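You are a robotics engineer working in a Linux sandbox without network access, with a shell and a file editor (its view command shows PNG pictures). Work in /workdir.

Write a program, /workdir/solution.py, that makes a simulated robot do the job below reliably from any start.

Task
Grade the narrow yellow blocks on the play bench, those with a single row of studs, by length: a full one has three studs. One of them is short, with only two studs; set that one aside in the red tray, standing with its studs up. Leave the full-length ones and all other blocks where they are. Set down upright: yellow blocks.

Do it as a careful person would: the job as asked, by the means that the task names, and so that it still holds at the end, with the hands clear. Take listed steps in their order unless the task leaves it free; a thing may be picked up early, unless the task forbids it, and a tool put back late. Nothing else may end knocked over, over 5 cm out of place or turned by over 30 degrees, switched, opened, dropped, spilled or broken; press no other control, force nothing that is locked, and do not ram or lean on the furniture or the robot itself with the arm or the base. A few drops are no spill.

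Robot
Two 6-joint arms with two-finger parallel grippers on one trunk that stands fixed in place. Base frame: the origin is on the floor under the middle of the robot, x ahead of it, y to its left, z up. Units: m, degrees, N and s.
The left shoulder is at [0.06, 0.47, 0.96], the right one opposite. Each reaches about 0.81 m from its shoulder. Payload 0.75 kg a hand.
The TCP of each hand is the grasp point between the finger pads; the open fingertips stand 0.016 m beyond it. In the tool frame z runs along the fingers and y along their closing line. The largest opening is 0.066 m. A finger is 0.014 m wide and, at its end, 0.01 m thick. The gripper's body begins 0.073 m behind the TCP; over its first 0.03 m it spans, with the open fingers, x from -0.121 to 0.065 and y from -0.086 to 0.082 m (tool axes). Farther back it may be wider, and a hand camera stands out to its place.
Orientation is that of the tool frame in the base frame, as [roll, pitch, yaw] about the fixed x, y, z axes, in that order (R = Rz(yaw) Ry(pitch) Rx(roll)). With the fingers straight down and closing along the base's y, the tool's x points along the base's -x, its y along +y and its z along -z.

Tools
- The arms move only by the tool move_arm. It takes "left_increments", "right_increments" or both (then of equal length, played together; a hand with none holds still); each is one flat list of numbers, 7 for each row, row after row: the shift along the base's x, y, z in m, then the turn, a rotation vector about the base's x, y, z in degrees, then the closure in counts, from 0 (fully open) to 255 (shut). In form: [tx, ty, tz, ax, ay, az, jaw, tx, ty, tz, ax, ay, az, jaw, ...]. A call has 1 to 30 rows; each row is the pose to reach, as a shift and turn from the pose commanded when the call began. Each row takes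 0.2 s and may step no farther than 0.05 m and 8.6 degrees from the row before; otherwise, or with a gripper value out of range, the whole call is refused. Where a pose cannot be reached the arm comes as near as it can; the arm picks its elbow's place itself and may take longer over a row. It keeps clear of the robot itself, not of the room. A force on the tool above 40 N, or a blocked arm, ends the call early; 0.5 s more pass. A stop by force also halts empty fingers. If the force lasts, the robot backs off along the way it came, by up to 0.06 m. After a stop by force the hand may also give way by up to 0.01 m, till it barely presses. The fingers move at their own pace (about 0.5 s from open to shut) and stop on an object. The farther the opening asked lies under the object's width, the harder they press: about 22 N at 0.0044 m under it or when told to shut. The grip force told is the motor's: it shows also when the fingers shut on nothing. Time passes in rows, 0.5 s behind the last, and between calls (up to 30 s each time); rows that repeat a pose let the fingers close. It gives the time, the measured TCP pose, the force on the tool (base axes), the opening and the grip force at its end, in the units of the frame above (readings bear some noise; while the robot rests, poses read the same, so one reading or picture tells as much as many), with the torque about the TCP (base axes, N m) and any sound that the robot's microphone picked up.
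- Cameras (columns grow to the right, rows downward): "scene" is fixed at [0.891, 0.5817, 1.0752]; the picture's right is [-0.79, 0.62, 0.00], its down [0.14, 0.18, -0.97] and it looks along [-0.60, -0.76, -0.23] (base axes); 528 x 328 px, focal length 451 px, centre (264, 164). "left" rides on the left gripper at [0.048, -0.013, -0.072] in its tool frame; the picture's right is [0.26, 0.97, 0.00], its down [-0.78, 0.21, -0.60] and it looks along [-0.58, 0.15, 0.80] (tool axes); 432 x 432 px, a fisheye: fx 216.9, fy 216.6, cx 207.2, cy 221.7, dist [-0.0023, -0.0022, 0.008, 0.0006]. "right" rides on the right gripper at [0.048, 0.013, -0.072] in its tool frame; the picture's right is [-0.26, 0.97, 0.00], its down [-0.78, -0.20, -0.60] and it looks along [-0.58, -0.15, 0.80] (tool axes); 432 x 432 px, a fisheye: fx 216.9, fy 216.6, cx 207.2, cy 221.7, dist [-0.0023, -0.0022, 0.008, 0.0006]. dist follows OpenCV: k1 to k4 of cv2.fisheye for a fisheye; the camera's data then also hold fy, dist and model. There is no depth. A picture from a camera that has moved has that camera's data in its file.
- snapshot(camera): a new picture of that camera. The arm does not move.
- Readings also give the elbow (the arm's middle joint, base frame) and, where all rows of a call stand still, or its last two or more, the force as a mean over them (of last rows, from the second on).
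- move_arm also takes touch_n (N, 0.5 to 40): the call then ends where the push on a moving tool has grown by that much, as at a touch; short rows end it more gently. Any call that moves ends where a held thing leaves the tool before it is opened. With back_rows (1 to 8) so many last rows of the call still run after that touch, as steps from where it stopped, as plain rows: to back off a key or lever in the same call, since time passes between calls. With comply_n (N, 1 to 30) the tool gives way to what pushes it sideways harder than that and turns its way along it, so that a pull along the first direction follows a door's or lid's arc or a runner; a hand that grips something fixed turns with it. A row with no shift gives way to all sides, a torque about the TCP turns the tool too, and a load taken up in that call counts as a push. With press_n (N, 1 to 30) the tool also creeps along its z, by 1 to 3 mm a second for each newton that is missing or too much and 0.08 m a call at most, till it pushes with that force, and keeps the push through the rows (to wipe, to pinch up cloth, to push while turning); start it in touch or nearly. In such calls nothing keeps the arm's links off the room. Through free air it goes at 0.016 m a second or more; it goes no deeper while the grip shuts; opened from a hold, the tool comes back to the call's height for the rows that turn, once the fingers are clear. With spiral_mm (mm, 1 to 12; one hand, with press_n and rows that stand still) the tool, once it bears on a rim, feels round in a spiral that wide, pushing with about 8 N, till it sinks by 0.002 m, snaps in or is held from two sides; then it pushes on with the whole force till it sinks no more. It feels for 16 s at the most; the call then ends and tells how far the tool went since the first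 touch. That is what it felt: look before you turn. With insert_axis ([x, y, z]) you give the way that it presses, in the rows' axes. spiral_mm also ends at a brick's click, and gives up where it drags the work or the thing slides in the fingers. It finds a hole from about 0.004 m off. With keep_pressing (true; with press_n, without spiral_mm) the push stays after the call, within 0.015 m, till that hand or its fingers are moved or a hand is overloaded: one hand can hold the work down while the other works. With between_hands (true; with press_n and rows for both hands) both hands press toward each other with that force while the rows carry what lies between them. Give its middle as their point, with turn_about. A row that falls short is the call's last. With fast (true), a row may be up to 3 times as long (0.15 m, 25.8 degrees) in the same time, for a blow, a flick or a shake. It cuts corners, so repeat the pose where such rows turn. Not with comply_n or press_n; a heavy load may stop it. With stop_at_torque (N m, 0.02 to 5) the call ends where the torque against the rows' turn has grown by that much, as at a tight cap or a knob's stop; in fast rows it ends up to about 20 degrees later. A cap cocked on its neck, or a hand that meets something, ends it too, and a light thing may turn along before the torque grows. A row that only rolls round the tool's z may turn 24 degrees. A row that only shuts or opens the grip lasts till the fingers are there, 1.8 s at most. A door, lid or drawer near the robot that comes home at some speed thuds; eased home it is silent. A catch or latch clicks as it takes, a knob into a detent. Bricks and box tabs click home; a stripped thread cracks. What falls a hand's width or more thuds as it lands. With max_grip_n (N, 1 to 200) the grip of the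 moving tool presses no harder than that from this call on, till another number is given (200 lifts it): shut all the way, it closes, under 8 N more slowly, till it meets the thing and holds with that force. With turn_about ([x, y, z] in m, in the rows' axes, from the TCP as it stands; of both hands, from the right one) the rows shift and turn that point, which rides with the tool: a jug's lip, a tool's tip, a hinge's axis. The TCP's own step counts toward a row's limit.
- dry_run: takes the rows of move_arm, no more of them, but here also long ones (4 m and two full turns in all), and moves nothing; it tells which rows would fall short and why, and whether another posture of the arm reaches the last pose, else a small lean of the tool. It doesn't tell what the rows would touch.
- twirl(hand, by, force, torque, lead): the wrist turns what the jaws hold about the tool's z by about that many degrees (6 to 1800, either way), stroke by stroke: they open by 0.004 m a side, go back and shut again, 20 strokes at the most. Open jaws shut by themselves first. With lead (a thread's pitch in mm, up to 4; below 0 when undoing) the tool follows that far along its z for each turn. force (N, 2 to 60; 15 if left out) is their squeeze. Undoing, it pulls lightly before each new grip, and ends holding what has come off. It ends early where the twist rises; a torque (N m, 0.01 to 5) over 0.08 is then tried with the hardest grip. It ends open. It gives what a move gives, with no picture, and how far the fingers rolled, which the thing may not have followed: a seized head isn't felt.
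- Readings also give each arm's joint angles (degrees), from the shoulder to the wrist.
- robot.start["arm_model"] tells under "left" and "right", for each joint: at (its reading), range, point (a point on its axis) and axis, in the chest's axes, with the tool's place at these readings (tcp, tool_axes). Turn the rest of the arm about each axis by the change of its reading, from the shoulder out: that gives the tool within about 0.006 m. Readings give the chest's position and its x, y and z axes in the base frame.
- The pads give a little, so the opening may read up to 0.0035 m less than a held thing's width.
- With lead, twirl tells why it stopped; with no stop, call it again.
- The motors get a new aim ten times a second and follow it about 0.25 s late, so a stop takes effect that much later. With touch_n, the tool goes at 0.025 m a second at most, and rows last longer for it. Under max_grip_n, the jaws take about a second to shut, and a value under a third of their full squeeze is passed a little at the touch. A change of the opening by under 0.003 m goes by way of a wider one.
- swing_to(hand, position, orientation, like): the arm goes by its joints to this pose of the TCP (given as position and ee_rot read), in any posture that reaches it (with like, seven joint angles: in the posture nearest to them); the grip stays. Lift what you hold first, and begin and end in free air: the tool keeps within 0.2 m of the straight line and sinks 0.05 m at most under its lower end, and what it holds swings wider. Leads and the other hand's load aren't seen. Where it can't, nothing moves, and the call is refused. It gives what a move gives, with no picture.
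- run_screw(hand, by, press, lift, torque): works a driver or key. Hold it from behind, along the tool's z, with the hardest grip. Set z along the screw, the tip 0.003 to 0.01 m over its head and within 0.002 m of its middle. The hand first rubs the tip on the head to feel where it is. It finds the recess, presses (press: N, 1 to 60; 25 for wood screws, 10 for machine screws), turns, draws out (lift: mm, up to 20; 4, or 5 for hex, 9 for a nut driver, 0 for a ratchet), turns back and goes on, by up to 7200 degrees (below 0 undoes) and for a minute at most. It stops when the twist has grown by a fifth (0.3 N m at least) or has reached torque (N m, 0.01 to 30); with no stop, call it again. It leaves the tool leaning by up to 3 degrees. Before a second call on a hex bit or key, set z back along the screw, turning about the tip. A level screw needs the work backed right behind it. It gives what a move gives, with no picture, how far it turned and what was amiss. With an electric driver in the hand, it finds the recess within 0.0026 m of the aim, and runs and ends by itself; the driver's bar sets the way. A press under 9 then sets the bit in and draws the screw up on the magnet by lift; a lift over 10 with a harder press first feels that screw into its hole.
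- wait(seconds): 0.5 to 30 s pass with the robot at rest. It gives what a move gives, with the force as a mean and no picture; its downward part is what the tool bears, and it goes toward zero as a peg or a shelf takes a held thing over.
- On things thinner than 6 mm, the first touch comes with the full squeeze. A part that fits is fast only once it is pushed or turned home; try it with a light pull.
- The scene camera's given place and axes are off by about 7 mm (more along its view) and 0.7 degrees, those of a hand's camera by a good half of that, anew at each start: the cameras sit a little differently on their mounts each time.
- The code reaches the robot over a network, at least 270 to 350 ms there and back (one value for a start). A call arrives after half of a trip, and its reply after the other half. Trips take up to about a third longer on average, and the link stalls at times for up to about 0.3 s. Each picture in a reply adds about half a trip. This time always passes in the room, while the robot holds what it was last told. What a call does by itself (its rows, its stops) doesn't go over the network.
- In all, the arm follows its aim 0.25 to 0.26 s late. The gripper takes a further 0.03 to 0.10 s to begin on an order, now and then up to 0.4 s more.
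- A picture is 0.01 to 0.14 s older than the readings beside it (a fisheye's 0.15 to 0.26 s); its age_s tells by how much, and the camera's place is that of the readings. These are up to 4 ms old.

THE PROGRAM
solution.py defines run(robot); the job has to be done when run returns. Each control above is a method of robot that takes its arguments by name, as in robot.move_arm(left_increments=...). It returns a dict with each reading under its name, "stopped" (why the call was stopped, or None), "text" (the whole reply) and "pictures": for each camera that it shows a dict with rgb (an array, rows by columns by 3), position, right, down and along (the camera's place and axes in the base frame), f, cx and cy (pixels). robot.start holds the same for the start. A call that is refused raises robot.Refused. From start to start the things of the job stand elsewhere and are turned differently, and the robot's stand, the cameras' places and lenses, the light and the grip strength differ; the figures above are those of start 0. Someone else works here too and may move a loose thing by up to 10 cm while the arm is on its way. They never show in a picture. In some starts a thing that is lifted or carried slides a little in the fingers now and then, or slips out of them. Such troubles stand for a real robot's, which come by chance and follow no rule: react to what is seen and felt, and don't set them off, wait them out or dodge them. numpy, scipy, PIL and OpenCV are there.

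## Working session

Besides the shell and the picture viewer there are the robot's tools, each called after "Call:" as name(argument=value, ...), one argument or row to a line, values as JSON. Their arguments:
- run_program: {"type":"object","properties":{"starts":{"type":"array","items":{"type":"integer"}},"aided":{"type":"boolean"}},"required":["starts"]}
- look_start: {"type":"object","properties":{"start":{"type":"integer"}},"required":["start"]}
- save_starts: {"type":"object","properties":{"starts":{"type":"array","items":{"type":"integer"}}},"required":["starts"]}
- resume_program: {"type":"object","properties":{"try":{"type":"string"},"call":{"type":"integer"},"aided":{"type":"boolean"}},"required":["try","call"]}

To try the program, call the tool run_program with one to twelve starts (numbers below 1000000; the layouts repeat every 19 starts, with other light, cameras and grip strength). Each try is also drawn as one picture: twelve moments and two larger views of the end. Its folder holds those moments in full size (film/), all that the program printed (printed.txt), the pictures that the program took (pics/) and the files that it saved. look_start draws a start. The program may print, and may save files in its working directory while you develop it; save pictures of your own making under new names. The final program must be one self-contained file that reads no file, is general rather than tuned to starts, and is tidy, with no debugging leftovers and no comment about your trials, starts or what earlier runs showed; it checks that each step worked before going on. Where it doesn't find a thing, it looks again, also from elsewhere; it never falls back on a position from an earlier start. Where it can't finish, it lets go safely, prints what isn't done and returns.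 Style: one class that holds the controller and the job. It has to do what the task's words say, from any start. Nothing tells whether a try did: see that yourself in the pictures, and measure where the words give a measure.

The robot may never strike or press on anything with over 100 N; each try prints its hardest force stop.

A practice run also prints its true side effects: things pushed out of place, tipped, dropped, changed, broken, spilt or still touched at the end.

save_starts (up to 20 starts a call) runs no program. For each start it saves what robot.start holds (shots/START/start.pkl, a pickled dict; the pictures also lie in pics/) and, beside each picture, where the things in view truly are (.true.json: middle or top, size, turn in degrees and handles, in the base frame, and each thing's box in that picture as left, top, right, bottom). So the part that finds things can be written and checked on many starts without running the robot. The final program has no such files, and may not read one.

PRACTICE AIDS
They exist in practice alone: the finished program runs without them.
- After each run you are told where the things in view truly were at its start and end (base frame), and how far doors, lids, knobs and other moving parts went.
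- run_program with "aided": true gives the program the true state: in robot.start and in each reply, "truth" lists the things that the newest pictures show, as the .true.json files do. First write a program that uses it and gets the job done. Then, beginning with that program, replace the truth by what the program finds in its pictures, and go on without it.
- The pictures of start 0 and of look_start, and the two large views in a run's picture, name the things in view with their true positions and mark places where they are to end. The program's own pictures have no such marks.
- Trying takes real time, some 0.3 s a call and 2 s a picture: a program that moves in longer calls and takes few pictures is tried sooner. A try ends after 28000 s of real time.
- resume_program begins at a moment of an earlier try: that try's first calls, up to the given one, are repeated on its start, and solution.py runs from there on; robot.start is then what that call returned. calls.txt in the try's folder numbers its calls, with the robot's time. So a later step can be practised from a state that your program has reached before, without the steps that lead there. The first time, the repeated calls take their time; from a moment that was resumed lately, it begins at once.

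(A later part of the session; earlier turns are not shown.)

```bash
cd /workdir; python3 -c "
import json,glob
for s in range(19):
    seen={}
    for c in ['scene','right','left']:
        t=json.load(open(f'shots/{s}/pics/000_{c}.true.json'))
        print(s,c,json.dumps(t)[:1000])
"
```

```text
0 scene {"time_s": 0.0, "things": [{"name": "two-stud block", "centre": [0.53, -0.188, 0.789], "size": [0.066, 0.033, 0.058], "yaw": -113.0, "tilt": 0, "foot_top_z": [0.76, 0.818], "box": [155, 187, 175, 226]}, {"name": "tray red", "top": [0.562, 0.138, 0.764], "size": [0.17, 0.135], "yaw": 165.0}, {"name": "sorting tray", "centre": [0.562, 0.138, 0.785], "size": [0.19, 0.155, 0.05], "yaw": 165.0, "tilt": 0, "foot_top_z": [0.76, 0.81], "box": [169, 228, 344, 328]}, {"name": "three-stud block", "centre": [0.605, -0.34, 0.789], "size": [0.099, 0.033, 0.058], "yaw": -90.0, "tilt": 0, "foot_top_z": [0.76, 0.818], "box": [83, 177, 116, 216]}]}
0 right {"time_s": 0.0, "things": [{"name": "two-stud block", "centre": [0.53, -0.188, 0.789], "size": [0.066, 0.033, 0.058], "yaw": -113.0, "tilt": 0, "foot_top_z": [0.76, 0.818], "box": [203, 209, 238, 238]}, {"name": "tray red", "top": [0.562, 0.138, 0.764], "size": [0.17, 0.135], "yaw": 165.0}, {"name": "sorting tray", "centre": [0.562, 0.138, 0.785], "size": [0.19, 0.155, 0.05], "yaw": 165.0, "tilt": 0, "foot_top_z": [0.76, 0.81], "box": [337, 158, 401, 186]}, {"name": "three-stud block", "centre": [0.605, -0.34, 0.789], "size": [0.099, 0.033, 0.058], "yaw": -90.0, "tilt": 0, "foot_top_z": [0.76, 0.818], "box": [145, 245, 188, 277]}]}
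0 left {"time_s": 0.0, "things": [{"name": "two-stud block", "centre": [0.53, -0.188, 0.789], "size": [0.066, 0.033, 0.058], "yaw": -113.0, "tilt": 0, "foot_top_z": [0.76, 0.818], "box": [21, 173, 38, 183]}, {"name": "tray red", "top": [0.562, 0.138, 0.764], "size": [0.17, 0.135], "yaw": 165.0}, {"name": "sorting tray", "centre": [0.562, 0.138, 0.785], "size": [0.19, 0.155, 0.05], "yaw": 165.0, "tilt": 0, "foot_top_z": [0.76, 0.81], "box": [118, 186, 224, 284]}, {"name": "three-stud block", "centre": [0.605, -0.34, 0.789], "size": [0.099, 0.033, 0.058], "yaw": -90.0, "tilt": 0, "foot_top_z": [0.76, 0.818]}]}
1 scene {"time_s": 0.0, "things": [{"name": "two-stud block", "centre": [0.334, -0.119, 0.789], "size": [0.066, 0.033, 0.058], "yaw": 106.0, "tilt": 0, "foot_top_z": [0.76, 0.818], "box": [172, 178, 204, 217]}, {"name": "tray red", "top": [0.342, 0.138, 0.764], "size": [0.17, 0.135], "yaw": -53.0}, {"name": "sorting tray", "centre": [0.342, 0.138, 0.785], "size": [0.19, 0.155, 0.05], "yaw": -53.0, "tilt": 0, "foot_top_z": [0.76, 0.81], "box": [156, 216, 313, 321]}, {"name": "three-stud block", "centre": [0.355, -0.29, 0.789], "size": [0.099, 0.033, 0.058], "yaw": -90.0, "tilt": 0, "foot_top_z": [0.76, 0.818], "box": [143, 151, 169, 190]}, {"name": "sorting tray", "centre": [0.555, 0.19, 0.785], "size": [0.19, 0.155, 0.05], "yaw": -91.0, "tilt": 0, "foot_top_z": [0.76, 0.81], "box": [17, 263, 172, 328]}, {"name": "eight-stud block", "centre": [0.535, -0.157, 0.789], "size": [0.132, 0.066, 0.058], "yaw": -102.0, "tilt": 0, "foot_top_z": [0.76, 0.818], "box": [54, 183, 101, 237]}, {"name": "squar
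1 right {"time_s": 0.0, "things": [{"name": "two-stud block", "centre": [0.334, -0.119, 0.789], "size": [0.066, 0.033, 0.058], "yaw": 106.0, "tilt": 0, "foot_top_z": [0.76, 0.818], "box": [182, 115, 240, 164]}, {"name": "tray red", "top": [0.342, 0.138, 0.764], "size": [0.17, 0.135], "yaw": -53.0}, {"name": "sorting tray", "centre": [0.342, 0.138, 0.785], "size": [0.19, 0.155, 0.05], "yaw": -53.0, "tilt": 0, "foot_top_z": [0.76, 0.81], "box": [277, -4, 444, 194]}, {"name": "three-stud block", "centre": [0.355, -0.29, 0.789], "size": [0.099, 0.033, 0.058], "yaw": -90.0, "tilt": 0, "foot_top_z": [0.76, 0.818], "box": [76, 168, 143, 218]}, {"name": "sorting tray", "centre": [0.555, 0.19, 0.785], "size": [0.19, 0.155, 0.05], "yaw": -91.0, "tilt": 0, "foot_top_z": [0.76, 0.81], "box": [348, 156, 432, 209]}, {"name": "eight-stud block", "centre": [0.535, -0.157, 0.789], "size": [0.132, 0.066, 0.058], "yaw": -102.0, "tilt": 0, "foot_top_z": [0.76, 0.818], "box": [185, 230, 266, 284]}, {"name": "squar
1 left {"time_s": 0.0, "things": [{"name": "two-stud block", "centre": [0.334, -0.119, 0.789], "size": [0.066, 0.033, 0.058], "yaw": 106.0, "tilt": 0, "foot_top_z": [0.76, 0.818], "box": [-20, 24, 68, 99]}, {"name": "tray red", "top": [0.342, 0.138, 0.764], "size": [0.17, 0.135], "yaw": -53.0}, {"name": "sorting tray", "centre": [0.342, 0.138, 0.785], "size": [0.19, 0.155, 0.05], "yaw": -53.0, "tilt": 0, "foot_top_z": [0.76, 0.81], "box": [74, 1, 309, 183]}, {"name": "three-stud block", "centre": [0.355, -0.29, 0.789], "size": [0.099, 0.033, 0.058], "yaw": -90.0, "tilt": 0, "foot_top_z": [0.76, 0.818], "box": [-19, 72, -9, 88]}, {"name": "sorting tray", "centre": [0.555, 0.19, 0.785], "size": [0.19, 0.155, 0.05], "yaw": -91.0, "tilt": 0, "foot_top_z": [0.76, 0.81], "box": [126, 182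, 269, 290]}, {"name": "eight-stud block", "centre": [0.535, -0.157, 0.789], "size": [0.132, 0.066, 0.058], "yaw": -102.0, "tilt": 0, "foot_top_z": [0.76, 0.818], "box": [-24, 136, 45, 185]}, {"name": "square block"
2 scene {"time_s": 0.0, "things": [{"name": "two-stud block", "centre": [0.573, -0.26, 0.789], "size": [0.066, 0.033, 0.058], "yaw": 78.0, "tilt": 0, "foot_top_z": [0.76, 0.818], "box": [118, 189, 139, 231]}, {"name": "tray red", "top": [0.433, 0.063, 0.764], "size": [0.17, 0.135], "yaw": -170.0}, {"name": "sorting tray", "centre": [0.433, 0.063, 0.785], "size": [0.19, 0.155, 0.05], "yaw": -170.0, "tilt": 0, "foot_top_z": [0.76, 0.81], "box": [197, 223, 357, 328]}, {"name": "three-stud block", "centre": [0.476, -0.61, 0.776], "size": [0.099, 0.033, 0.058], "yaw": -90.0, "tilt": 90, "foot_top_z": [0.76, 0.793], "box": [115, 137, 146, 160]}]}
2 right {"time_s": 0.0, "things": [{"name": "two-stud block", "centre": [0.573, -0.26, 0.789], "size": [0.066, 0.033, 0.058], "yaw": 78.0, "tilt": 0, "foot_top_z": [0.76, 0.818]}, {"name": "tray red", "top": [0.433, 0.063, 0.764], "size": [0.17, 0.135], "yaw": -170.0}, {"name": "sorting tray", "centre": [0.433, 0.063, 0.785], "size": [0.19, 0.155, 0.05], "yaw": -170.0, "tilt": 0, "foot_top_z": [0.76, 0.81]}, {"name": "three-stud block", "centre": [0.476, -0.61, 0.776], "size": [0.099, 0.033, 0.058], "yaw": -90.0, "tilt": 90, "foot_top_z": [0.76, 0.793]}]}
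2 left {"time_s": 0.0, "things": [{"name": "two-stud block", "centre": [0.573, -0.26, 0.789], "size": [0.066, 0.033, 0.058], "yaw": 78.0, "tilt": 0, "foot_top_z": [0.76, 0.818]}, {"name": "tray red", "top": [0.433, 0.063, 0.764], "size": [0.17, 0.135], "yaw": -170.0}, {"name": "sorting tray", "centre": [0.433, 0.063, 0.785], "size": [0.19, 0.155, 0.05], "yaw": -170.0, "tilt": 0, "foot_top_z": [0.76, 0.81], "box": [98, 94, 219, 218]}, {"name": "three-stud block", "centre": [0.476, -0.61, 0.776], "size": [0.099, 0.033, 0.058], "yaw": -90.0, "tilt": 90, "foot_top_z": [0.76, 0.793]}]}
3 scene {"time_s": 0.0, "things": [{"name": "two-stud block", "centre": [0.422, -0.089, 0.789], "size": [0.066, 0.033, 0.058], "yaw": -108.0, "tilt": 0, "foot_top_z": [0.76, 0.818], "box": [213, 177, 230, 212]}, {"name": "tray red", "top": [0.476, 0.199, 0.764], "size": [0.17, 0.135], "yaw": 43.0}, {"name": "sorting tray", "centre": [0.476, 0.199, 0.785], "size": [0.19, 0.155, 0.05], "yaw": 43.0, "tilt": 0, "foot_top_z": [0.76, 0.81], "box": [155, 216, 307, 317]}, {"name": "three-stud block", "centre": [0.505, -0.29, 0.789], "size": [0.099, 0.033, 0.058], "yaw": -90.0, "tilt": 0, "foot_top_z": [0.76, 0.818], "box": [158, 156, 178, 190]}, {"name": "eight-stud block", "centre": [0.685, -0.157, 0.789], "size": [0.132, 0.066, 0.058], "yaw": -102.0, "tilt": 0, "foot_top_z": [0.76, 0.818], "box": [63, 176, 113, 211]}, {"name": "square block", "centre": [0.691, -0.024, 0.789], "size": [0.066, 0.066, 0.058], "yaw": -42.0, "tilt": 0, "foot_top_z": [0.76, 0.818], "box": [57, 202, 113, 243]}, {"name": "s
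3 right {"time_s": 0.0, "things": [{"name": "two-stud block", "centre": [0.422, -0.089, 0.789], "size": [0.066, 0.033, 0.058], "yaw": -108.0, "tilt": 0, "foot_top_z": [0.76, 0.818], "box": [210, 165, 258, 200]}, {"name": "tray red", "top": [0.476, 0.199, 0.764], "size": [0.17, 0.135], "yaw": 43.0}, {"name": "sorting tray", "centre": [0.476, 0.199, 0.785], "size": [0.19, 0.155, 0.05], "yaw": 43.0, "tilt": 0, "foot_top_z": [0.76, 0.81], "box": [326, 106, 425, 194]}, {"name": "three-stud block", "centre": [0.505, -0.29, 0.789], "size": [0.099, 0.033, 0.058], "yaw": -90.0, "tilt": 0, "foot_top_z": [0.76, 0.818], "box": [107, 226, 162, 266]}, {"name": "eight-stud block", "centre": [0.685, -0.157, 0.789], "size": [0.132, 0.066, 0.058], "yaw": -102.0, "tilt": 0, "foot_top_z": [0.76, 0.818], "box": [191, 275, 253, 314]}, {"name": "square block", "centre": [0.691, -0.024, 0.789], "size": [0.066, 0.066, 0.058], "yaw": -42.0, "tilt": 0, "foot_top_z": [0.76, 0.818], "box": [256, 263, 301, 307]}, {"name": 
3 left {"time_s": 0.0, "things": [{"name": "two-stud block", "centre": [0.422, -0.089, 0.789], "size": [0.066, 0.033, 0.058], "yaw": -108.0, "tilt": 0, "foot_top_z": [0.76, 0.818], "box": [-1, 114, 50, 163]}, {"name": "tray red", "top": [0.476, 0.199, 0.764], "size": [0.17, 0.135], "yaw": 43.0}, {"name": "sorting tray", "centre": [0.476, 0.199, 0.785], "size": [0.19, 0.155, 0.05], "yaw": 43.0, "tilt": 0, "foot_top_z": [0.76, 0.81], "box": [93, 123, 233, 252]}, {"name": "three-stud block", "centre": [0.505, -0.29, 0.789], "size": [0.099, 0.033, 0.058], "yaw": -90.0, "tilt": 0, "foot_top_z": [0.76, 0.818], "box": [-40, 146, -3, 185]}, {"name": "eight-stud block", "centre": [0.685, -0.157, 0.789], "size": [0.132, 0.066, 0.058], "yaw": -102.0, "tilt": 0, "foot_top_z": [0.76, 0.818]}, {"name":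 "square block", "centre": [0.691, -0.024, 0.789], "size": [0.066, 0.066, 0.058], "yaw": -42.0, "tilt": 0, "foot_top_z": [0.76, 0.818], "box": [47, 241, 74, 265]}, {"name": "sorting tray", "centre": [0.705, 0
4 scene {"time_s": 0.0, "things": [{"name": "two-stud block", "centre": [0.333, -0.105, 0.789], "size": [0.066, 0.033, 0.058], "yaw": -117.0, "tilt": 0, "foot_top_z": [0.76, 0.818], "box": [176, 195, 199, 231]}, {"name": "tray red", "top": [0.378, 0.142, 0.764], "size": [0.17, 0.135], "yaw": -79.0}, {"name": "sorting tray", "centre": [0.378, 0.142, 0.785], "size": [0.19, 0.155, 0.05], "yaw": -79.0, "tilt": 0, "foot_top_z": [0.76, 0.81], "box": [126, 223, 284, 323]}, {"name": "three-stud block", "centre": [0.405, -0.34, 0.789], "size": [0.099, 0.033, 0.058], "yaw": -90.0, "tilt": 0, "foot_top_z": [0.76, 0.818], "box": [123, 174, 143, 207]}, {"name": "eight-stud block", "centre": [0.585, -0.207, 0.789], "size": [0.132, 0.066, 0.058], "yaw": -102.0, "tilt": 0, "foot_top_z": [0.76, 0.818], "box": [17, 192, 73, 227]}, {"name": "square block", "centre": [0.591, -0.074, 0.789], "size": [0.066, 0.066, 0.058], "yaw": -42.0, "tilt": 0, "foot_top_z": [0.76, 0.818], "box": [8, 215, 71, 254]}, {"name": "sq
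4 right {"time_s": 0.0, "things": [{"name": "two-stud block", "centre": [0.333, -0.105, 0.789], "size": [0.066, 0.033, 0.058], "yaw": -117.0, "tilt": 0, "foot_top_z": [0.76, 0.818], "box": [205, 99, 256, 133]}, {"name": "tray red", "top": [0.378, 0.142, 0.764], "size": [0.17, 0.135], "yaw": -79.0}, {"name": "sorting tray", "centre": [0.378, 0.142, 0.785], "size": [0.19, 0.155, 0.05], "yaw": -79.0, "tilt": 0, "foot_top_z": [0.76, 0.81], "box": [301, 40, 436, 187]}, {"name": "three-stud block", "centre": [0.405, -0.34, 0.789], "size": [0.099, 0.033, 0.058], "yaw": -90.0, "tilt": 0, "foot_top_z": [0.76, 0.818], "box": [82, 170, 139, 210]}, {"name": "eight-stud block", "centre": [0.585, -0.207, 0.789], "size": [0.132, 0.066, 0.058], "yaw": -102.0, "tilt": 0, "foot_top_z": [0.76, 0.818], "box": [169, 232, 237, 272]}, {"name": "square block", "centre": [0.591, -0.074, 0.789], "size": [0.066, 0.066, 0.058], "yaw": -42.0, "tilt": 0, "foot_top_z": [0.76, 0.818], "box": [244, 218, 291, 267]}, {"name": "
4 left {"time_s": 0.0, "things": [{"name": "two-stud block", "centre": [0.333, -0.105, 0.789], "size": [0.066, 0.033, 0.058], "yaw": -117.0, "tilt": 0, "foot_top_z": [0.76, 0.818], "box": [53, 113, 104, 159]}, {"name": "tray red", "top": [0.378, 0.142, 0.764], "size": [0.17, 0.135], "yaw": -79.0}, {"name": "sorting tray", "centre": [0.378, 0.142, 0.785], "size": [0.19, 0.155, 0.05], "yaw": -79.0, "tilt": 0, "foot_top_z": [0.76, 0.81], "box": [143, 140, 266, 225]}, {"name": "three-stud block", "centre": [0.405, -0.34, 0.789], "size": [0.099, 0.033, 0.058], "yaw": -90.0, "tilt": 0, "foot_top_z": [0.76, 0.818], "box": [-22, 141, 25, 179]}, {"name": "eight-stud block", "centre": [0.585, -0.207, 0.789], "size": [0.132, 0.066, 0.058], "yaw": -102.0, "tilt": 0, "foot_top_z": [0.76, 0.818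]}, {"name": "square block", "centre": [0.591, -0.074, 0.789], "size": [0.066, 0.066, 0.058], "yaw": -42.0, "tilt": 0, "foot_top_z": [0.76, 0.818]}, {"name": "square block", "centre": [0.577, -0.341, 0.789], "size": 
5 scene {"time_s": 0.0, "things": [{"name": "two-stud block", "centre": [0.47, -0.125, 0.789], "size": [0.066, 0.033, 0.058], "yaw": -75.0, "tilt": 0, "foot_top_z": [0.76, 0.818], "box": [318, 250, 367, 306]}, {"name": "tray red", "top": [0.427, 0.182, 0.764], "size": [0.17, 0.135], "yaw": 49.0}, {"name": "sorting tray", "centre": [0.427, 0.182, 0.785], "size": [0.19, 0.155, 0.05], "yaw": 49.0, "tilt": 0, "foot_top_z": [0.76, 0.81], "box": [173, 167, 275, 237]}, {"name": "three-stud block", "centre": [0.455, -0.29, 0.789], "size": [0.099, 0.033, 0.058], "yaw": -90.0, "tilt": 0, "foot_top_z": [0.76, 0.818], "box": [382, 312, 415, 328]}, {"name": "sorting tray", "centre": [0.655, 0.19, 0.785], "size": [0.19, 0.155, 0.05], "yaw": -91.0, "tilt": 0, "foot_top_z": [0.76, 0.81], "box": [269, 145, 373, 206]}, {"name": "square block", "centre": [0.641, -0.024, 0.789], "size": [0.066, 0.066, 0.058], "yaw": -42.0, "tilt": 0, "foot_top_z": [0.76, 0.818], "box": [361, 195, 401, 241]}, {"name": "left bench 
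5 right {"time_s": 0.0, "things": [{"name": "two-stud block", "centre": [0.47, -0.125, 0.789], "size": [0.066, 0.033, 0.058], "yaw": -75.0, "tilt": 0, "foot_top_z": [0.76, 0.818], "box": [205, 191, 241, 226]}, {"name": "tray red", "top": [0.427, 0.182, 0.764], "size": [0.17, 0.135], "yaw": 49.0}, {"name": "sorting tray", "centre": [0.427, 0.182, 0.785], "size": [0.19, 0.155, 0.05], "yaw": 49.0, "tilt": 0, "foot_top_z": [0.76, 0.81], "box": [306, 109, 407, 194]}, {"name": "three-stud block", "centre": [0.455, -0.29, 0.789], "size": [0.099, 0.033, 0.058], "yaw": -90.0, "tilt": 0, "foot_top_z": [0.76, 0.818], "box": [129, 199, 171, 226]}, {"name": "sorting tray", "centre": [0.655, 0.19, 0.785], "size": [0.19, 0.155, 0.05], "yaw": -91.0, "tilt": 0, "foot_top_z": [0.76, 0.81], "box": [311, 248, 375, 281]}, {"name": "square block", "centre": [0.641, -0.024, 0.789], "size": [0.066, 0.066, 0.058], "yaw": -42.0, "tilt": 0, "foot_top_z": [0.76, 0.818], "box": [253, 239, 292, 279]}, {"name": "left bench 
5 left {"time_s": 0.0, "things": [{"name": "two-stud block", "centre": [0.47, -0.125, 0.789], "size": [0.066, 0.033, 0.058], "yaw": -75.0, "tilt": 0, "foot_top_z": [0.76, 0.818], "box": [9, 151, 57, 182]}, {"name": "tray red", "top": [0.427, 0.182, 0.764], "size": [0.17, 0.135], "yaw": 49.0}, {"name": "sorting tray", "centre": [0.427, 0.182, 0.785], "size": [0.19, 0.155, 0.05], "yaw": 49.0, "tilt": 0, "foot_top_z": [0.76, 0.81], "box": [129, 124, 274, 264]}, {"name": "three-stud block", "centre": [0.455, -0.29, 0.789], "size": [0.099, 0.033, 0.058], "yaw": -90.0, "tilt": 0, "foot_top_z": [0.76, 0.818], "box": [-38, 117, 10, 169]}, {"name": "sorting tray", "centre": [0.655, 0.19, 0.785], "size": [0.19, 0.155, 0.05], "yaw": -91.0, "tilt": 0, "foot_top_z": [0.76, 0.81], "box": [118, 248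, 226, 322]}, {"name": "square block", "centre": [0.641, -0.024, 0.789], "size": [0.066, 0.066, 0.058], "yaw": -42.0, "tilt": 0, "foot_top_z": [0.76, 0.818]}, {"name": "left bench drawer", "centre": [0.523, 0.145,
< truncated lines 19-42 >
...117, 277]}, {"name": "eight-stud block", "centre": [0.635, -0.207, 0.789], "size": [0.132, 0.066, 0.058], "yaw": -102.0, "tilt": 0, "foot_top_z": [0.76, 0.818], "box": [32, 246, 50, 257]}, {"name": "squ
14 scene {"time_s": 0.0, "things": [{"name": "two-stud block", "centre": [0.449, -0.109, 0.789], "size": [0.066, 0.033, 0.058], "yaw": -110.0, "tilt": 0, "foot_top_z": [0.76, 0.818], "box": [152, 217, 185, 264]}, {"name": "tray red", "top": [0.433, 0.128, 0.764], "size": [0.17, 0.135], "yaw": 166.0}, {"name": "sorting tray", "centre": [0.433, 0.128, 0.785], "size": [0.19, 0.155, 0.05], "yaw": 166.0, "tilt": 0, "foot_top_z": [0.76, 0.81], "box": [206, 229, 383, 328]}, {"name": "three-stud block", "centre": [0.505, -0.34, 0.789], "size": [0.099, 0.033, 0.058], "yaw": -90.0, "tilt": 0, "foot_top_z": [0.76, 0.818], "box": [39, 201, 84, 243]}, {"name": "sorting tray", "centre": [0.705, 0.14, 0.785], "size": [0.19, 0.155, 0.05], "yaw": -91.0, "tilt": 0, "foot_top_z": [0.76, 0.81], "box": [68, 298, 209, 328]}]}
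14 right {"time_s": 0.0, "things": [{"name": "two-stud block", "centre": [0.449, -0.109, 0.789], "size": [0.066, 0.033, 0.058], "yaw": -110.0, "tilt": 0, "foot_top_z": [0.76, 0.818], "box": [226, 169, 265, 197]}, {"name": "tray red", "top": [0.433, 0.128, 0.764], "size": [0.17, 0.135], "yaw": 166.0}, {"name": "sorting tray", "centre": [0.433, 0.128, 0.785], "size": [0.19, 0.155, 0.05], "yaw": 166.0, "tilt": 0, "foot_top_z": [0.76, 0.81], "box": [304, 97, 400, 187]}, {"name": "three-stud block", "centre": [0.505, -0.34, 0.789], "size": [0.099, 0.033, 0.058], "yaw": -90.0, "tilt": 0, "foot_top_z": [0.76, 0.818], "box": [141, 214, 169, 245]}, {"name": "sorting tray", "centre": [0.705, 0.14, 0.785], "size": [0.19, 0.155, 0.05], "yaw": -91.0, "tilt": 0, "foot_top_z": [0.76, 0.81], "box": [310, 249, 371, 281]}]}
14 left {"time_s": 0.0, "things": [{"name": "two-stud block", "centre": [0.449, -0.109, 0.789], "size": [0.066, 0.033, 0.058], "yaw": -110.0, "tilt": 0, "foot_top_z": [0.76, 0.818], "box": [31, 136, 82, 179]}, {"name": "tray red", "top": [0.433, 0.128, 0.764], "size": [0.17, 0.135], "yaw": 166.0}, {"name": "sorting tray", "centre": [0.433, 0.128, 0.785], "size": [0.19, 0.155, 0.05], "yaw": 166.0, "tilt": 0, "foot_top_z": [0.76, 0.81], "box": [124, 103, 271, 240]}, {"name": "three-stud block", "centre": [0.505, -0.34, 0.789], "size": [0.099, 0.033, 0.058], "yaw": -90.0, "tilt": 0, "foot_top_z": [0.76, 0.818], "box": [-41, 155, 6, 196]}, {"name": "sorting tray", "centre": [0.705, 0.14, 0.785], "size": [0.19, 0.155, 0.05], "yaw": -91.0, "tilt": 0, "foot_top_z": [0.76, 0.81], "box": [127, 247, 223, 309]}]}
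15 scene {"time_s": 0.0, "things": [{"name": "two-stud block", "centre": [0.435, -0.141, 0.789], "size": [0.066, 0.033, 0.058], "yaw": -10.0, "tilt": 0, "foot_top_z": [0.76, 0.818], "box": [140, 211, 182, 254]}, {"name": "tray red", "top": [0.373, 0.024, 0.764], "size": [0.17, 0.135], "yaw": -42.0}, {"name": "three-stud block", "centre": [0.405, -0.34, 0.789], "size": [0.099, 0.033, 0.058], "yaw": -90.0, "tilt": 0, "foot_top_z": [0.76, 0.818], "box": [136, 175, 164, 214]}, {"name": "square block", "centre": [0.577, -0.341, 0.789], "size": [0.066, 0.066, 0.058], "yaw": -53.0, "tilt": 0, "foot_top_z": [0.76, 0.818], "box": [32, 188, 86, 225]}, {"name": "eight-stud block", "centre": [0.585, -0.207, 0.789], "size": [0.132, 0.066, 0.058], "yaw": -102.0, "tilt": 0, "foot_top_z": [0.76, 0.818], "box": [28, 204, 87, 257]}, {"name": "sorting tray", "centre": [0.373, 0.024, 0.785], "size": [0.19, 0.155, 0.05], "yaw": -42.0, "tilt": 0, "foot_top_z": [0.76, 0.81], "box": [150, 224, 312, 317]}, {"name": "th
15 right {"time_s": 0.0, "things": [{"name": "two-stud block", "centre": [0.435, -0.141, 0.789], "size": [0.066, 0.033, 0.058], "yaw": -10.0, "tilt": 0, "foot_top_z": [0.76, 0.818], "box": [309, 72, 371, 136]}, {"name": "tray red", "top": [0.373, 0.024, 0.764], "size": [0.17, 0.135], "yaw": -42.0}, {"name": "three-stud block", "centre": [0.405, -0.34, 0.789], "size": [0.099, 0.033, 0.058], "yaw": -90.0, "tilt": 0, "foot_top_z": [0.76, 0.818], "box": [144, 80, 232, 126]}, {"name": "square block", "centre": [0.577, -0.341, 0.789], "size": [0.066, 0.066, 0.058], "yaw": -53.0, "tilt": 0, "foot_top_z": [0.76, 0.818], "box": [189, 179, 247, 241]}, {"name": "eight-stud block", "centre": [0.585, -0.207, 0.789], "size": [0.132, 0.066, 0.058], "yaw": -102.0, "tilt": 0, "foot_top_z": [0.76,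 0.818], "box": [255, 173, 313, 228]}, {"name": "sorting tray", "centre": [0.373, 0.024, 0.785], "size": [0.19, 0.155, 0.05], "yaw": -42.0, "tilt": 0, "foot_top_z": [0.76, 0.81], "box": [326, -9, 451, 155]}, {"name": "t
15 left {"time_s": 0.0, "things": [{"name": "two-stud block", "centre": [0.435, -0.141, 0.789], "size": [0.066, 0.033, 0.058], "yaw": -10.0, "tilt": 0, "foot_top_z": [0.76, 0.818], "box": [76, 165, 103, 185]}, {"name": "tray red", "top": [0.373, 0.024, 0.764], "size": [0.17, 0.135], "yaw": -42.0}, {"name": "three-stud block", "centre": [0.405, -0.34, 0.789], "size": [0.099, 0.033, 0.058], "yaw": -90.0, "tilt": 0, "foot_top_z": [0.76, 0.818], "box": [-8, 149, 41, 185]}, {"name": "square block", "centre": [0.577, -0.341, 0.789], "size": [0.066, 0.066, 0.058], "yaw": -53.0, "tilt": 0, "foot_top_z": [0.76, 0.818]}, {"name": "eight-stud block", "centre": [0.585, -0.207, 0.789], "size": [0.132, 0.066, 0.058], "yaw": -102.0, "tilt": 0, "foot_top_z": [0.76, 0.818]}, {"name": "sorting tray", "centre": [0.373, 0.024, 0.785], "size": [0.19, 0.155, 0.05], "yaw": -42.0, "tilt": 0, "foot_top_z": [0.76, 0.81], "box": [104, 100, 249, 231]}, {"name": "three-stud block", "centre": [0.376, -0.51, 0.776], "size":
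16 scene {"time_s": 0.0, "things": [{"name": "two-stud block", "centre": [0.432, -0.108, 0.789], "size": [0.066, 0.033, 0.058], "yaw": -61.0, "tilt": 0, "foot_top_z": [0.76, 0.818], "box": [352, 240, 395, 284]}, {"name": "tray red", "top": [0.386, 0.146, 0.764], "size": [0.17, 0.135], "yaw": 142.0}, {"name": "sorting tray", "centre": [0.386, 0.146, 0.785], "size": [0.19, 0.155, 0.05], "yaw": 142.0, "tilt": 0, "foot_top_z": [0.76, 0.81], "box": [197, 190, 304, 251]}, {"name": "three-stud block", "centre": [0.455, -0.29, 0.789], "size": [0.099, 0.033, 0.058], "yaw": -90.0, "tilt": 0, "foot_top_z": [0.76, 0.818], "box": [452, 273, 528, 328]}, {"name": "sorting tray", "centre": [0.655, 0.19, 0.785], "size": [0.19, 0.155, 0.05], "yaw": -91.0, "tilt": 0, "foot_top_z": [0.76, 0.81], "box": [268, 151, 368, 205]}]}
16 right {"time_s": 0.0, "things": [{"name": "two-stud block", "centre": [0.432, -0.108, 0.789], "size": [0.066, 0.033, 0.058], "yaw": -61.0, "tilt": 0, "foot_top_z": [0.76, 0.818], "box": [196, 177, 230, 217]}, {"name": "tray red", "top": [0.386, 0.146, 0.764], "size": [0.17, 0.135], "yaw": 142.0}, {"name": "sorting tray", "centre": [0.386, 0.146, 0.785], "size": [0.19, 0.155, 0.05], "yaw": 142.0, "tilt": 0, "foot_top_z": [0.76, 0.81], "box": [277, 79, 387, 171]}, {"name": "three-stud block", "centre": [0.455, -0.29, 0.789], "size": [0.099, 0.033, 0.058], "yaw": -90.0, "tilt": 0, "foot_top_z": [0.76, 0.818], "box": [132, 210, 162, 242]}, {"name": "sorting tray", "centre": [0.655, 0.19, 0.785], "size": [0.19, 0.155, 0.05], "yaw": -91.0, "tilt": 0, "foot_top_z": [0.76, 0.81], "box": [309, 233, 377, 279]}]}
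16 left {"time_s": 0.0, "things": [{"name": "two-stud block", "centre": [0.432, -0.108, 0.789], "size": [0.066, 0.033, 0.058], "yaw": -61.0, "tilt": 0, "foot_top_z": [0.76, 0.818], "box": [32, 138, 76, 175]}, {"name": "tray red", "top": [0.386, 0.146, 0.764], "size": [0.17, 0.135], "yaw": 142.0}, {"name": "sorting tray", "centre": [0.386, 0.146, 0.785], "size": [0.19, 0.155, 0.05], "yaw": 142.0, "tilt": 0, "foot_top_z": [0.76, 0.81], "box": [108, 87, 260, 221]}, {"name": "three-stud block", "centre": [0.455, -0.29, 0.789], "size": [0.099, 0.033, 0.058], "yaw": -90.0, "tilt": 0, "foot_top_z": [0.76, 0.818], "box": [-26, 137, 21, 178]}, {"name": "sorting tray", "centre": [0.655, 0.19, 0.785], "size": [0.19, 0.155, 0.05], "yaw": -91.0, "tilt": 0, "foot_top_z": [0.76, 0.81], "box": [135, 233, 229, 297]}]}
17 scene {"time_s": 0.0, "things": [{"name": "two-stud block", "centre": [0.49, -0.088, 0.789], "size": [0.066, 0.033, 0.058], "yaw": 66.0, "tilt": 0, "foot_top_z": [0.76, 0.818], "box": [143, 195, 170, 235]}, {"name": "tray red", "top": [0.4, 0.162, 0.764], "size": [0.17, 0.135], "yaw": 56.0}, {"name": "sorting tray", "centre": [0.4, 0.162, 0.785], "size": [0.19, 0.155, 0.05], "yaw": 56.0, "tilt": 0, "foot_top_z": [0.76, 0.81], "box": [177, 218, 313, 308]}, {"name": "three-stud block", "centre": [0.455, -0.29, 0.789], "size": [0.099, 0.033, 0.058], "yaw": -90.0, "tilt": 0, "foot_top_z": [0.76, 0.818], "box": [146, 171, 168, 204]}, {"name": "eight-stud block", "centre": [0.635, -0.157, 0.789], "size": [0.132, 0.066, 0.058], "yaw": -102.0, "tilt": 0, "foot_top_z": [0.76, 0.818], "box": [43, 190, 97, 223]}, {"name": "square block", "centre": [0.641, -0.024, 0.789], "size": [0.066, 0.066, 0.058], "yaw": -42.0, "tilt": 0, "foot_top_z": [0.76, 0.818], "box": [37, 214, 100, 255]},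 {"name": "square bl
17 right {"time_s": 0.0, "things": [{"name": "two-stud block", "centre": [0.49, -0.088, 0.789], "size": [0.066, 0.033, 0.058], "yaw": 66.0, "tilt": 0, "foot_top_z": [0.76, 0.818], "box": [215, 187, 255, 220]}, {"name": "tray red", "top": [0.4, 0.162, 0.764], "size": [0.17, 0.135], "yaw": 56.0}, {"name": "sorting tray", "centre": [0.4, 0.162, 0.785], "size": [0.19, 0.155, 0.05], "yaw": 56.0, "tilt": 0, "foot_top_z": [0.76, 0.81], "box": [284, 47, 421, 192]}, {"name": "three-stud block", "centre": [0.455, -0.29, 0.789], "size": [0.099, 0.033, 0.058], "yaw": -90.0, "tilt": 0, "foot_top_z": [0.76, 0.818], "box": [101, 197, 154, 224]}, {"name": "eight-stud block", "centre": [0.635, -0.157, 0.789], "size": [0.132, 0.066, 0.058], "yaw": -102.0, "tilt": 0, "foot_top_z": [0.76, 0.818], "box": [187, 245, 250, 285]}, {"name": "square block", "centre": [0.641, -0.024, 0.789], "size": [0.066, 0.066, 0.058], "yaw": -42.0, "tilt": 0, "foot_top_z": [0.76, 0.818], "box": [256, 230, 299, 274]}, {"name": "square 
17 left {"time_s": 0.0, "things": [{"name": "two-stud block", "centre": [0.49, -0.088, 0.789], "size": [0.066, 0.033, 0.058], "yaw": 66.0, "tilt": 0, "foot_top_z": [0.76, 0.818]}, {"name": "tray red", "top": [0.4, 0.162, 0.764], "size": [0.17, 0.135], "yaw": 56.0}, {"name": "sorting tray", "centre": [0.4, 0.162, 0.785], "size": [0.19, 0.155, 0.05], "yaw": 56.0, "tilt": 0, "foot_top_z": [0.76, 0.81], "box": [136, 110, 266, 233]}, {"name": "three-stud block", "centre": [0.455, -0.29, 0.789], "size": [0.099, 0.033, 0.058], "yaw": -90.0, "tilt": 0, "foot_top_z": [0.76, 0.818], "box": [-1, 133, 44, 170]}, {"name": "eight-stud block", "centre": [0.635, -0.157, 0.789], "size": [0.132, 0.066, 0.058], "yaw": -102.0, "tilt": 0, "foot_top_z": [0.76, 0.818], "box": [39, 218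, 71, 238]}, {"name": "square block", "centre": [0.641, -0.024, 0.789], "size": [0.066, 0.066, 0.058], "yaw": -42.0, "tilt": 0, "foot_top_z": [0.76, 0.818], "box": [96, 225, 126, 262]}, {"name": "square block", "centre": [0.627, -0.291,
18 scene {"time_s": 0.0, "things": [{"name": "two-stud block", "centre": [0.462, -0.18, 0.789], "size": [0.066, 0.033, 0.058], "yaw": -66.0, "tilt": 0, "foot_top_z": [0.76, 0.818], "box": [133, 225, 178, 270]}, {"name": "tray red", "top": [0.391, -0.001, 0.764], "size": [0.17, 0.135], "yaw": -26.0}, {"name": "three-stud block", "centre": [0.405, -0.34, 0.789], "size": [0.099, 0.033, 0.058], "yaw": -90.0, "tilt": 0, "foot_top_z": [0.76, 0.818], "box": [120, 181, 161, 225]}, {"name": "sorting tray", "centre": [0.391, -0.001, 0.785], "size": [0.19, 0.155, 0.05], "yaw": -26.0, "tilt": 0, "foot_top_z": [0.76, 0.81], "box": [187, 230, 341, 328]}, {"name": "square block", "centre": [0.577, -0.341, 0.789], "size": [0.066, 0.066, 0.058], "yaw": -53.0, "tilt": 0, "foot_top_z": [0.76, 0.818], "box": [19, 209, 77, 258]}, {"name": "three-stud block", "centre": [0.376, -0.51, 0.776], "size": [0.099, 0.033, 0.058], "yaw": -90.0, "tilt": 90, "foot_top_z": [0.76, 0.793], "box": [93, 164, 136, 194]}, {"name": "e
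18 right {"time_s": 0.0, "things": [{"name": "two-stud block", "centre": [0.462, -0.18, 0.789], "size": [0.066, 0.033, 0.058], "yaw": -66.0, "tilt": 0, "foot_top_z": [0.76, 0.818], "box": [287, 109, 350, 165]}, {"name": "tray red", "top": [0.391, -0.001, 0.764], "size": [0.17, 0.135], "yaw": -26.0}, {"name": "three-stud block", "centre": [0.405, -0.34, 0.789], "size": [0.099, 0.033, 0.058], "yaw": -90.0, "tilt": 0, "foot_top_z": [0.76, 0.818], "box": [158, 102, 240, 149]}, {"name": "sorting tray", "centre": [0.391, -0.001, 0.785], "size": [0.19, 0.155, 0.05], "yaw": -26.0, "tilt": 0, "foot_top_z": [0.76, 0.81], "box": [308, -14, 452, 165]}, {"name": "square block", "centre": [0.577, -0.341, 0.789], "size": [0.066, 0.066, 0.058], "yaw": -53.0, "tilt": 0, "foot_top_z": [0.76, 0.818], "box": [205, 195, 259, 254]}, {"name": "three-stud block", "centre": [0.376, -0.51, 0.776], "size": [0.099, 0.033, 0.058], "yaw": -90.0, "tilt": 90, "foot_top_z": [0.76, 0.793], "box": [56, 114, 130, 177]}, {"name": 
18 left {"time_s": 0.0, "things": [{"name": "two-stud block", "centre": [0.462, -0.18, 0.789], "size": [0.066, 0.033, 0.058], "yaw": -66.0, "tilt": 0, "foot_top_z": [0.76, 0.818], "box": [23, 148, 76, 182]}, {"name": "tray red", "top": [0.391, -0.001, 0.764], "size": [0.17, 0.135], "yaw": -26.0}, {"name": "three-stud block", "centre": [0.405, -0.34, 0.789], "size": [0.099, 0.033, 0.058], "yaw": -90.0, "tilt": 0, "foot_top_z": [0.76, 0.818], "box": [-35, 89, 25, 150]}, {"name": "sorting tray", "centre": [0.391, -0.001, 0.785], "size": [0.19, 0.155, 0.05], "yaw": -26.0, "tilt": 0, "foot_top_z": [0.76, 0.81], "box": [72, 50, 264, 237]}, {"name": "square block", "centre": [0.577, -0.341, 0.789], "size": [0.066, 0.066, 0.058], "yaw": -53.0, "tilt": 0, "foot_top_z": [0.76, 0.818], "box":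 [-4, 178, 11, 189]}, {"name": "three-stud block", "centre": [0.376, -0.51, 0.776], "size": [0.099, 0.033, 0.058], "yaw": -90.0, "tilt": 90, "foot_top_z": [0.76, 0.793]}, {"name": "eight-stud block", "centre": [0.585
```

```bash
cd /workdir; mkdir -p dev; cat > dev/summ.py <<'E'
import json,glob,pickle,sys
import numpy as np
for s in range(19):
    d=pickle.load(open(f'shots/{s}/start.pkl','rb'))
    t=json.load(open(f'shots/{s}/pics/000_scene.true.json'))['things']
    print(s,'L',d['left_position'],'R',d['right_position'],'chest',d['chest position'],d['chest axes'][0], 'scene',d['pictures']['scene']['position'])
    for th in t:
        if 'centre' in th and (th['name']=='two-stud block' or 'three' in th['name'] or (th['name']=='sorting tray' and th['yaw']!=-91) or ('block' not in th['name'] and 'tray' not in th['name'])): print('    ',th['name'],th['centre'],th['yaw'],th['tilt'], th['size'] if 'drawer' in th['name'] else '')
E
python3 dev/summ.py
cat > dev/mont.py <<'E'
import sys,cv2,numpy as np
for k,grp in enumerate([range(0,5),range(5,10),range(10,15),range(15,19)]):
    rows=[]
    for s in grp:
        ims=[cv2.imread(f'shots/{s}/pics/000_{c}.png') for c in ['scene','left','right']]
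        ims[0]=cv2.copyMakeBorder(ims[0],0,432-ims[0].shape[0],0,0,0)
        r=np.hstack(ims); cv2.putText(r,str(s),(10,400),0,1.5,(255,255,255),2); rows.append(r)
    cv2.imwrite(f'dev/m{k}.png',np.vstack(rows))
E
python3 dev/mont.py
```

```text
0 L [0.3204, 0.1513, 1.0571] R [0.3182, -0.155, 1.0679] chest [0.0, 0.0, 0.9599] [1.0, -0.0002, 0.0] scene [0.891  0.5817 1.0752]
     two-stud block [0.53, -0.188, 0.789] -113.0 0 
     sorting tray [0.562, 0.138, 0.785] 165.0 0 
     three-stud block [0.605, -0.34, 0.789] -90.0 0 
1 L [0.3866, 0.1594, 0.9684] R [0.3304, -0.1283, 0.9905] chest [0.0, -0.0002, 0.96] [1.0, -0.0002, 0.0] scene [0.5756 0.6502 1.1815]
     two-stud block [0.334, -0.119, 0.789] 106.0 0 
     sorting tray [0.342, 0.138, 0.785] -53.0 0 
     three-stud block [0.355, -0.29, 0.789] -90.0 0 
     three-stud block [0.65, -0.162, 0.789] -127.0 0 
     three-stud block [0.326, -0.46, 0.776] -90.0 90 
     two-stud block [0.647, -0.264, 0.789] -90.0 0 
     two-stud block [0.543, -0.395, 0.776] -92.0 90 
     sorting tray [0.735, 0.19, 0.785] -89.0 0 
2 L [0.3371, 0.1078, 1.0434] R [0.2732, -0.7636, 1.0089] chest [0.0002, -0.0, 0.9601] [1.0, -0.0002, 0.0] scene [0.7127 0.5212 1.211 ]
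     two-stud block [0.573, -0.26, 0.789] 78.0 0 
     sorting tray [0.433, 0.063, 0.785] -170.0 0 
     three-stud block [0.476, -0.61, 0.776] -90.0 90 
3 L [0.3464, 0.2344, 1.0199] R [0.3365, -0.1103, 1.0016] chest [0.0001, -0.0, 0.9602] [1.0, -0.0002, 0.0] scene [0.6397 0.784  1.1124]
     two-stud block [0.422, -0.089, 0.789] -108.0 0 
     sorting tray [0.476, 0.199, 0.785] 43.0 0 
     three-stud block [0.505, -0.29, 0.789] -90.0 0 
     three-stud block [0.476, -0.46, 0.776] -90.0 90 
4 L [0.2662, 0.1159, 1.0713] R [0.3293, -0.1299, 1.0385] chest [0.0002, -0.0, 0.96] [1.0, -0.0002, 0.0] scene [0.5434 0.7086 1.0502]
     two-stud block [0.333, -0.105, 0.789] -117.0 0 
     sorting tray [0.378, 0.142, 0.785] -79.0 0 
     three-stud block [0.405, -0.34, 0.789] -90.0 0 
5 L [0.3225, 0.147, 1.0022] R [0.2743, -0.0927, 1.0885] chest [0.0001, -0.0001, 0.9599] [1.0, 0.0, 0.0] scene [ 0.0911 -0.5622  1.2118]
     two-stud block [0.47, -0.125, 0.789] -75.0 0 
     sorting tray [0.427, 0.182, 0.785] 49.0 0 
     three-stud block [0.455, -0.29, 0.789] -90.0 0 Traceback (most recent call last):
  File "/workdir/dev/summ.py", line 8, in <module>
    if 'centre' in th and (th['name']=='two-stud block' or 'three' in th['name'] or (th['name']=='sorting tray' and th['yaw']!=-91) or ('block' not in th['name'] and 'tray' not in th['name'])): print('    ',th['name'],th['centre'],th['yaw'],th['tilt'], th['size'] if 'drawer' in th['name'] else '')
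                                                                                                                                                                                                                                       ~~^^^^^^^
KeyError: 'yaw'
```

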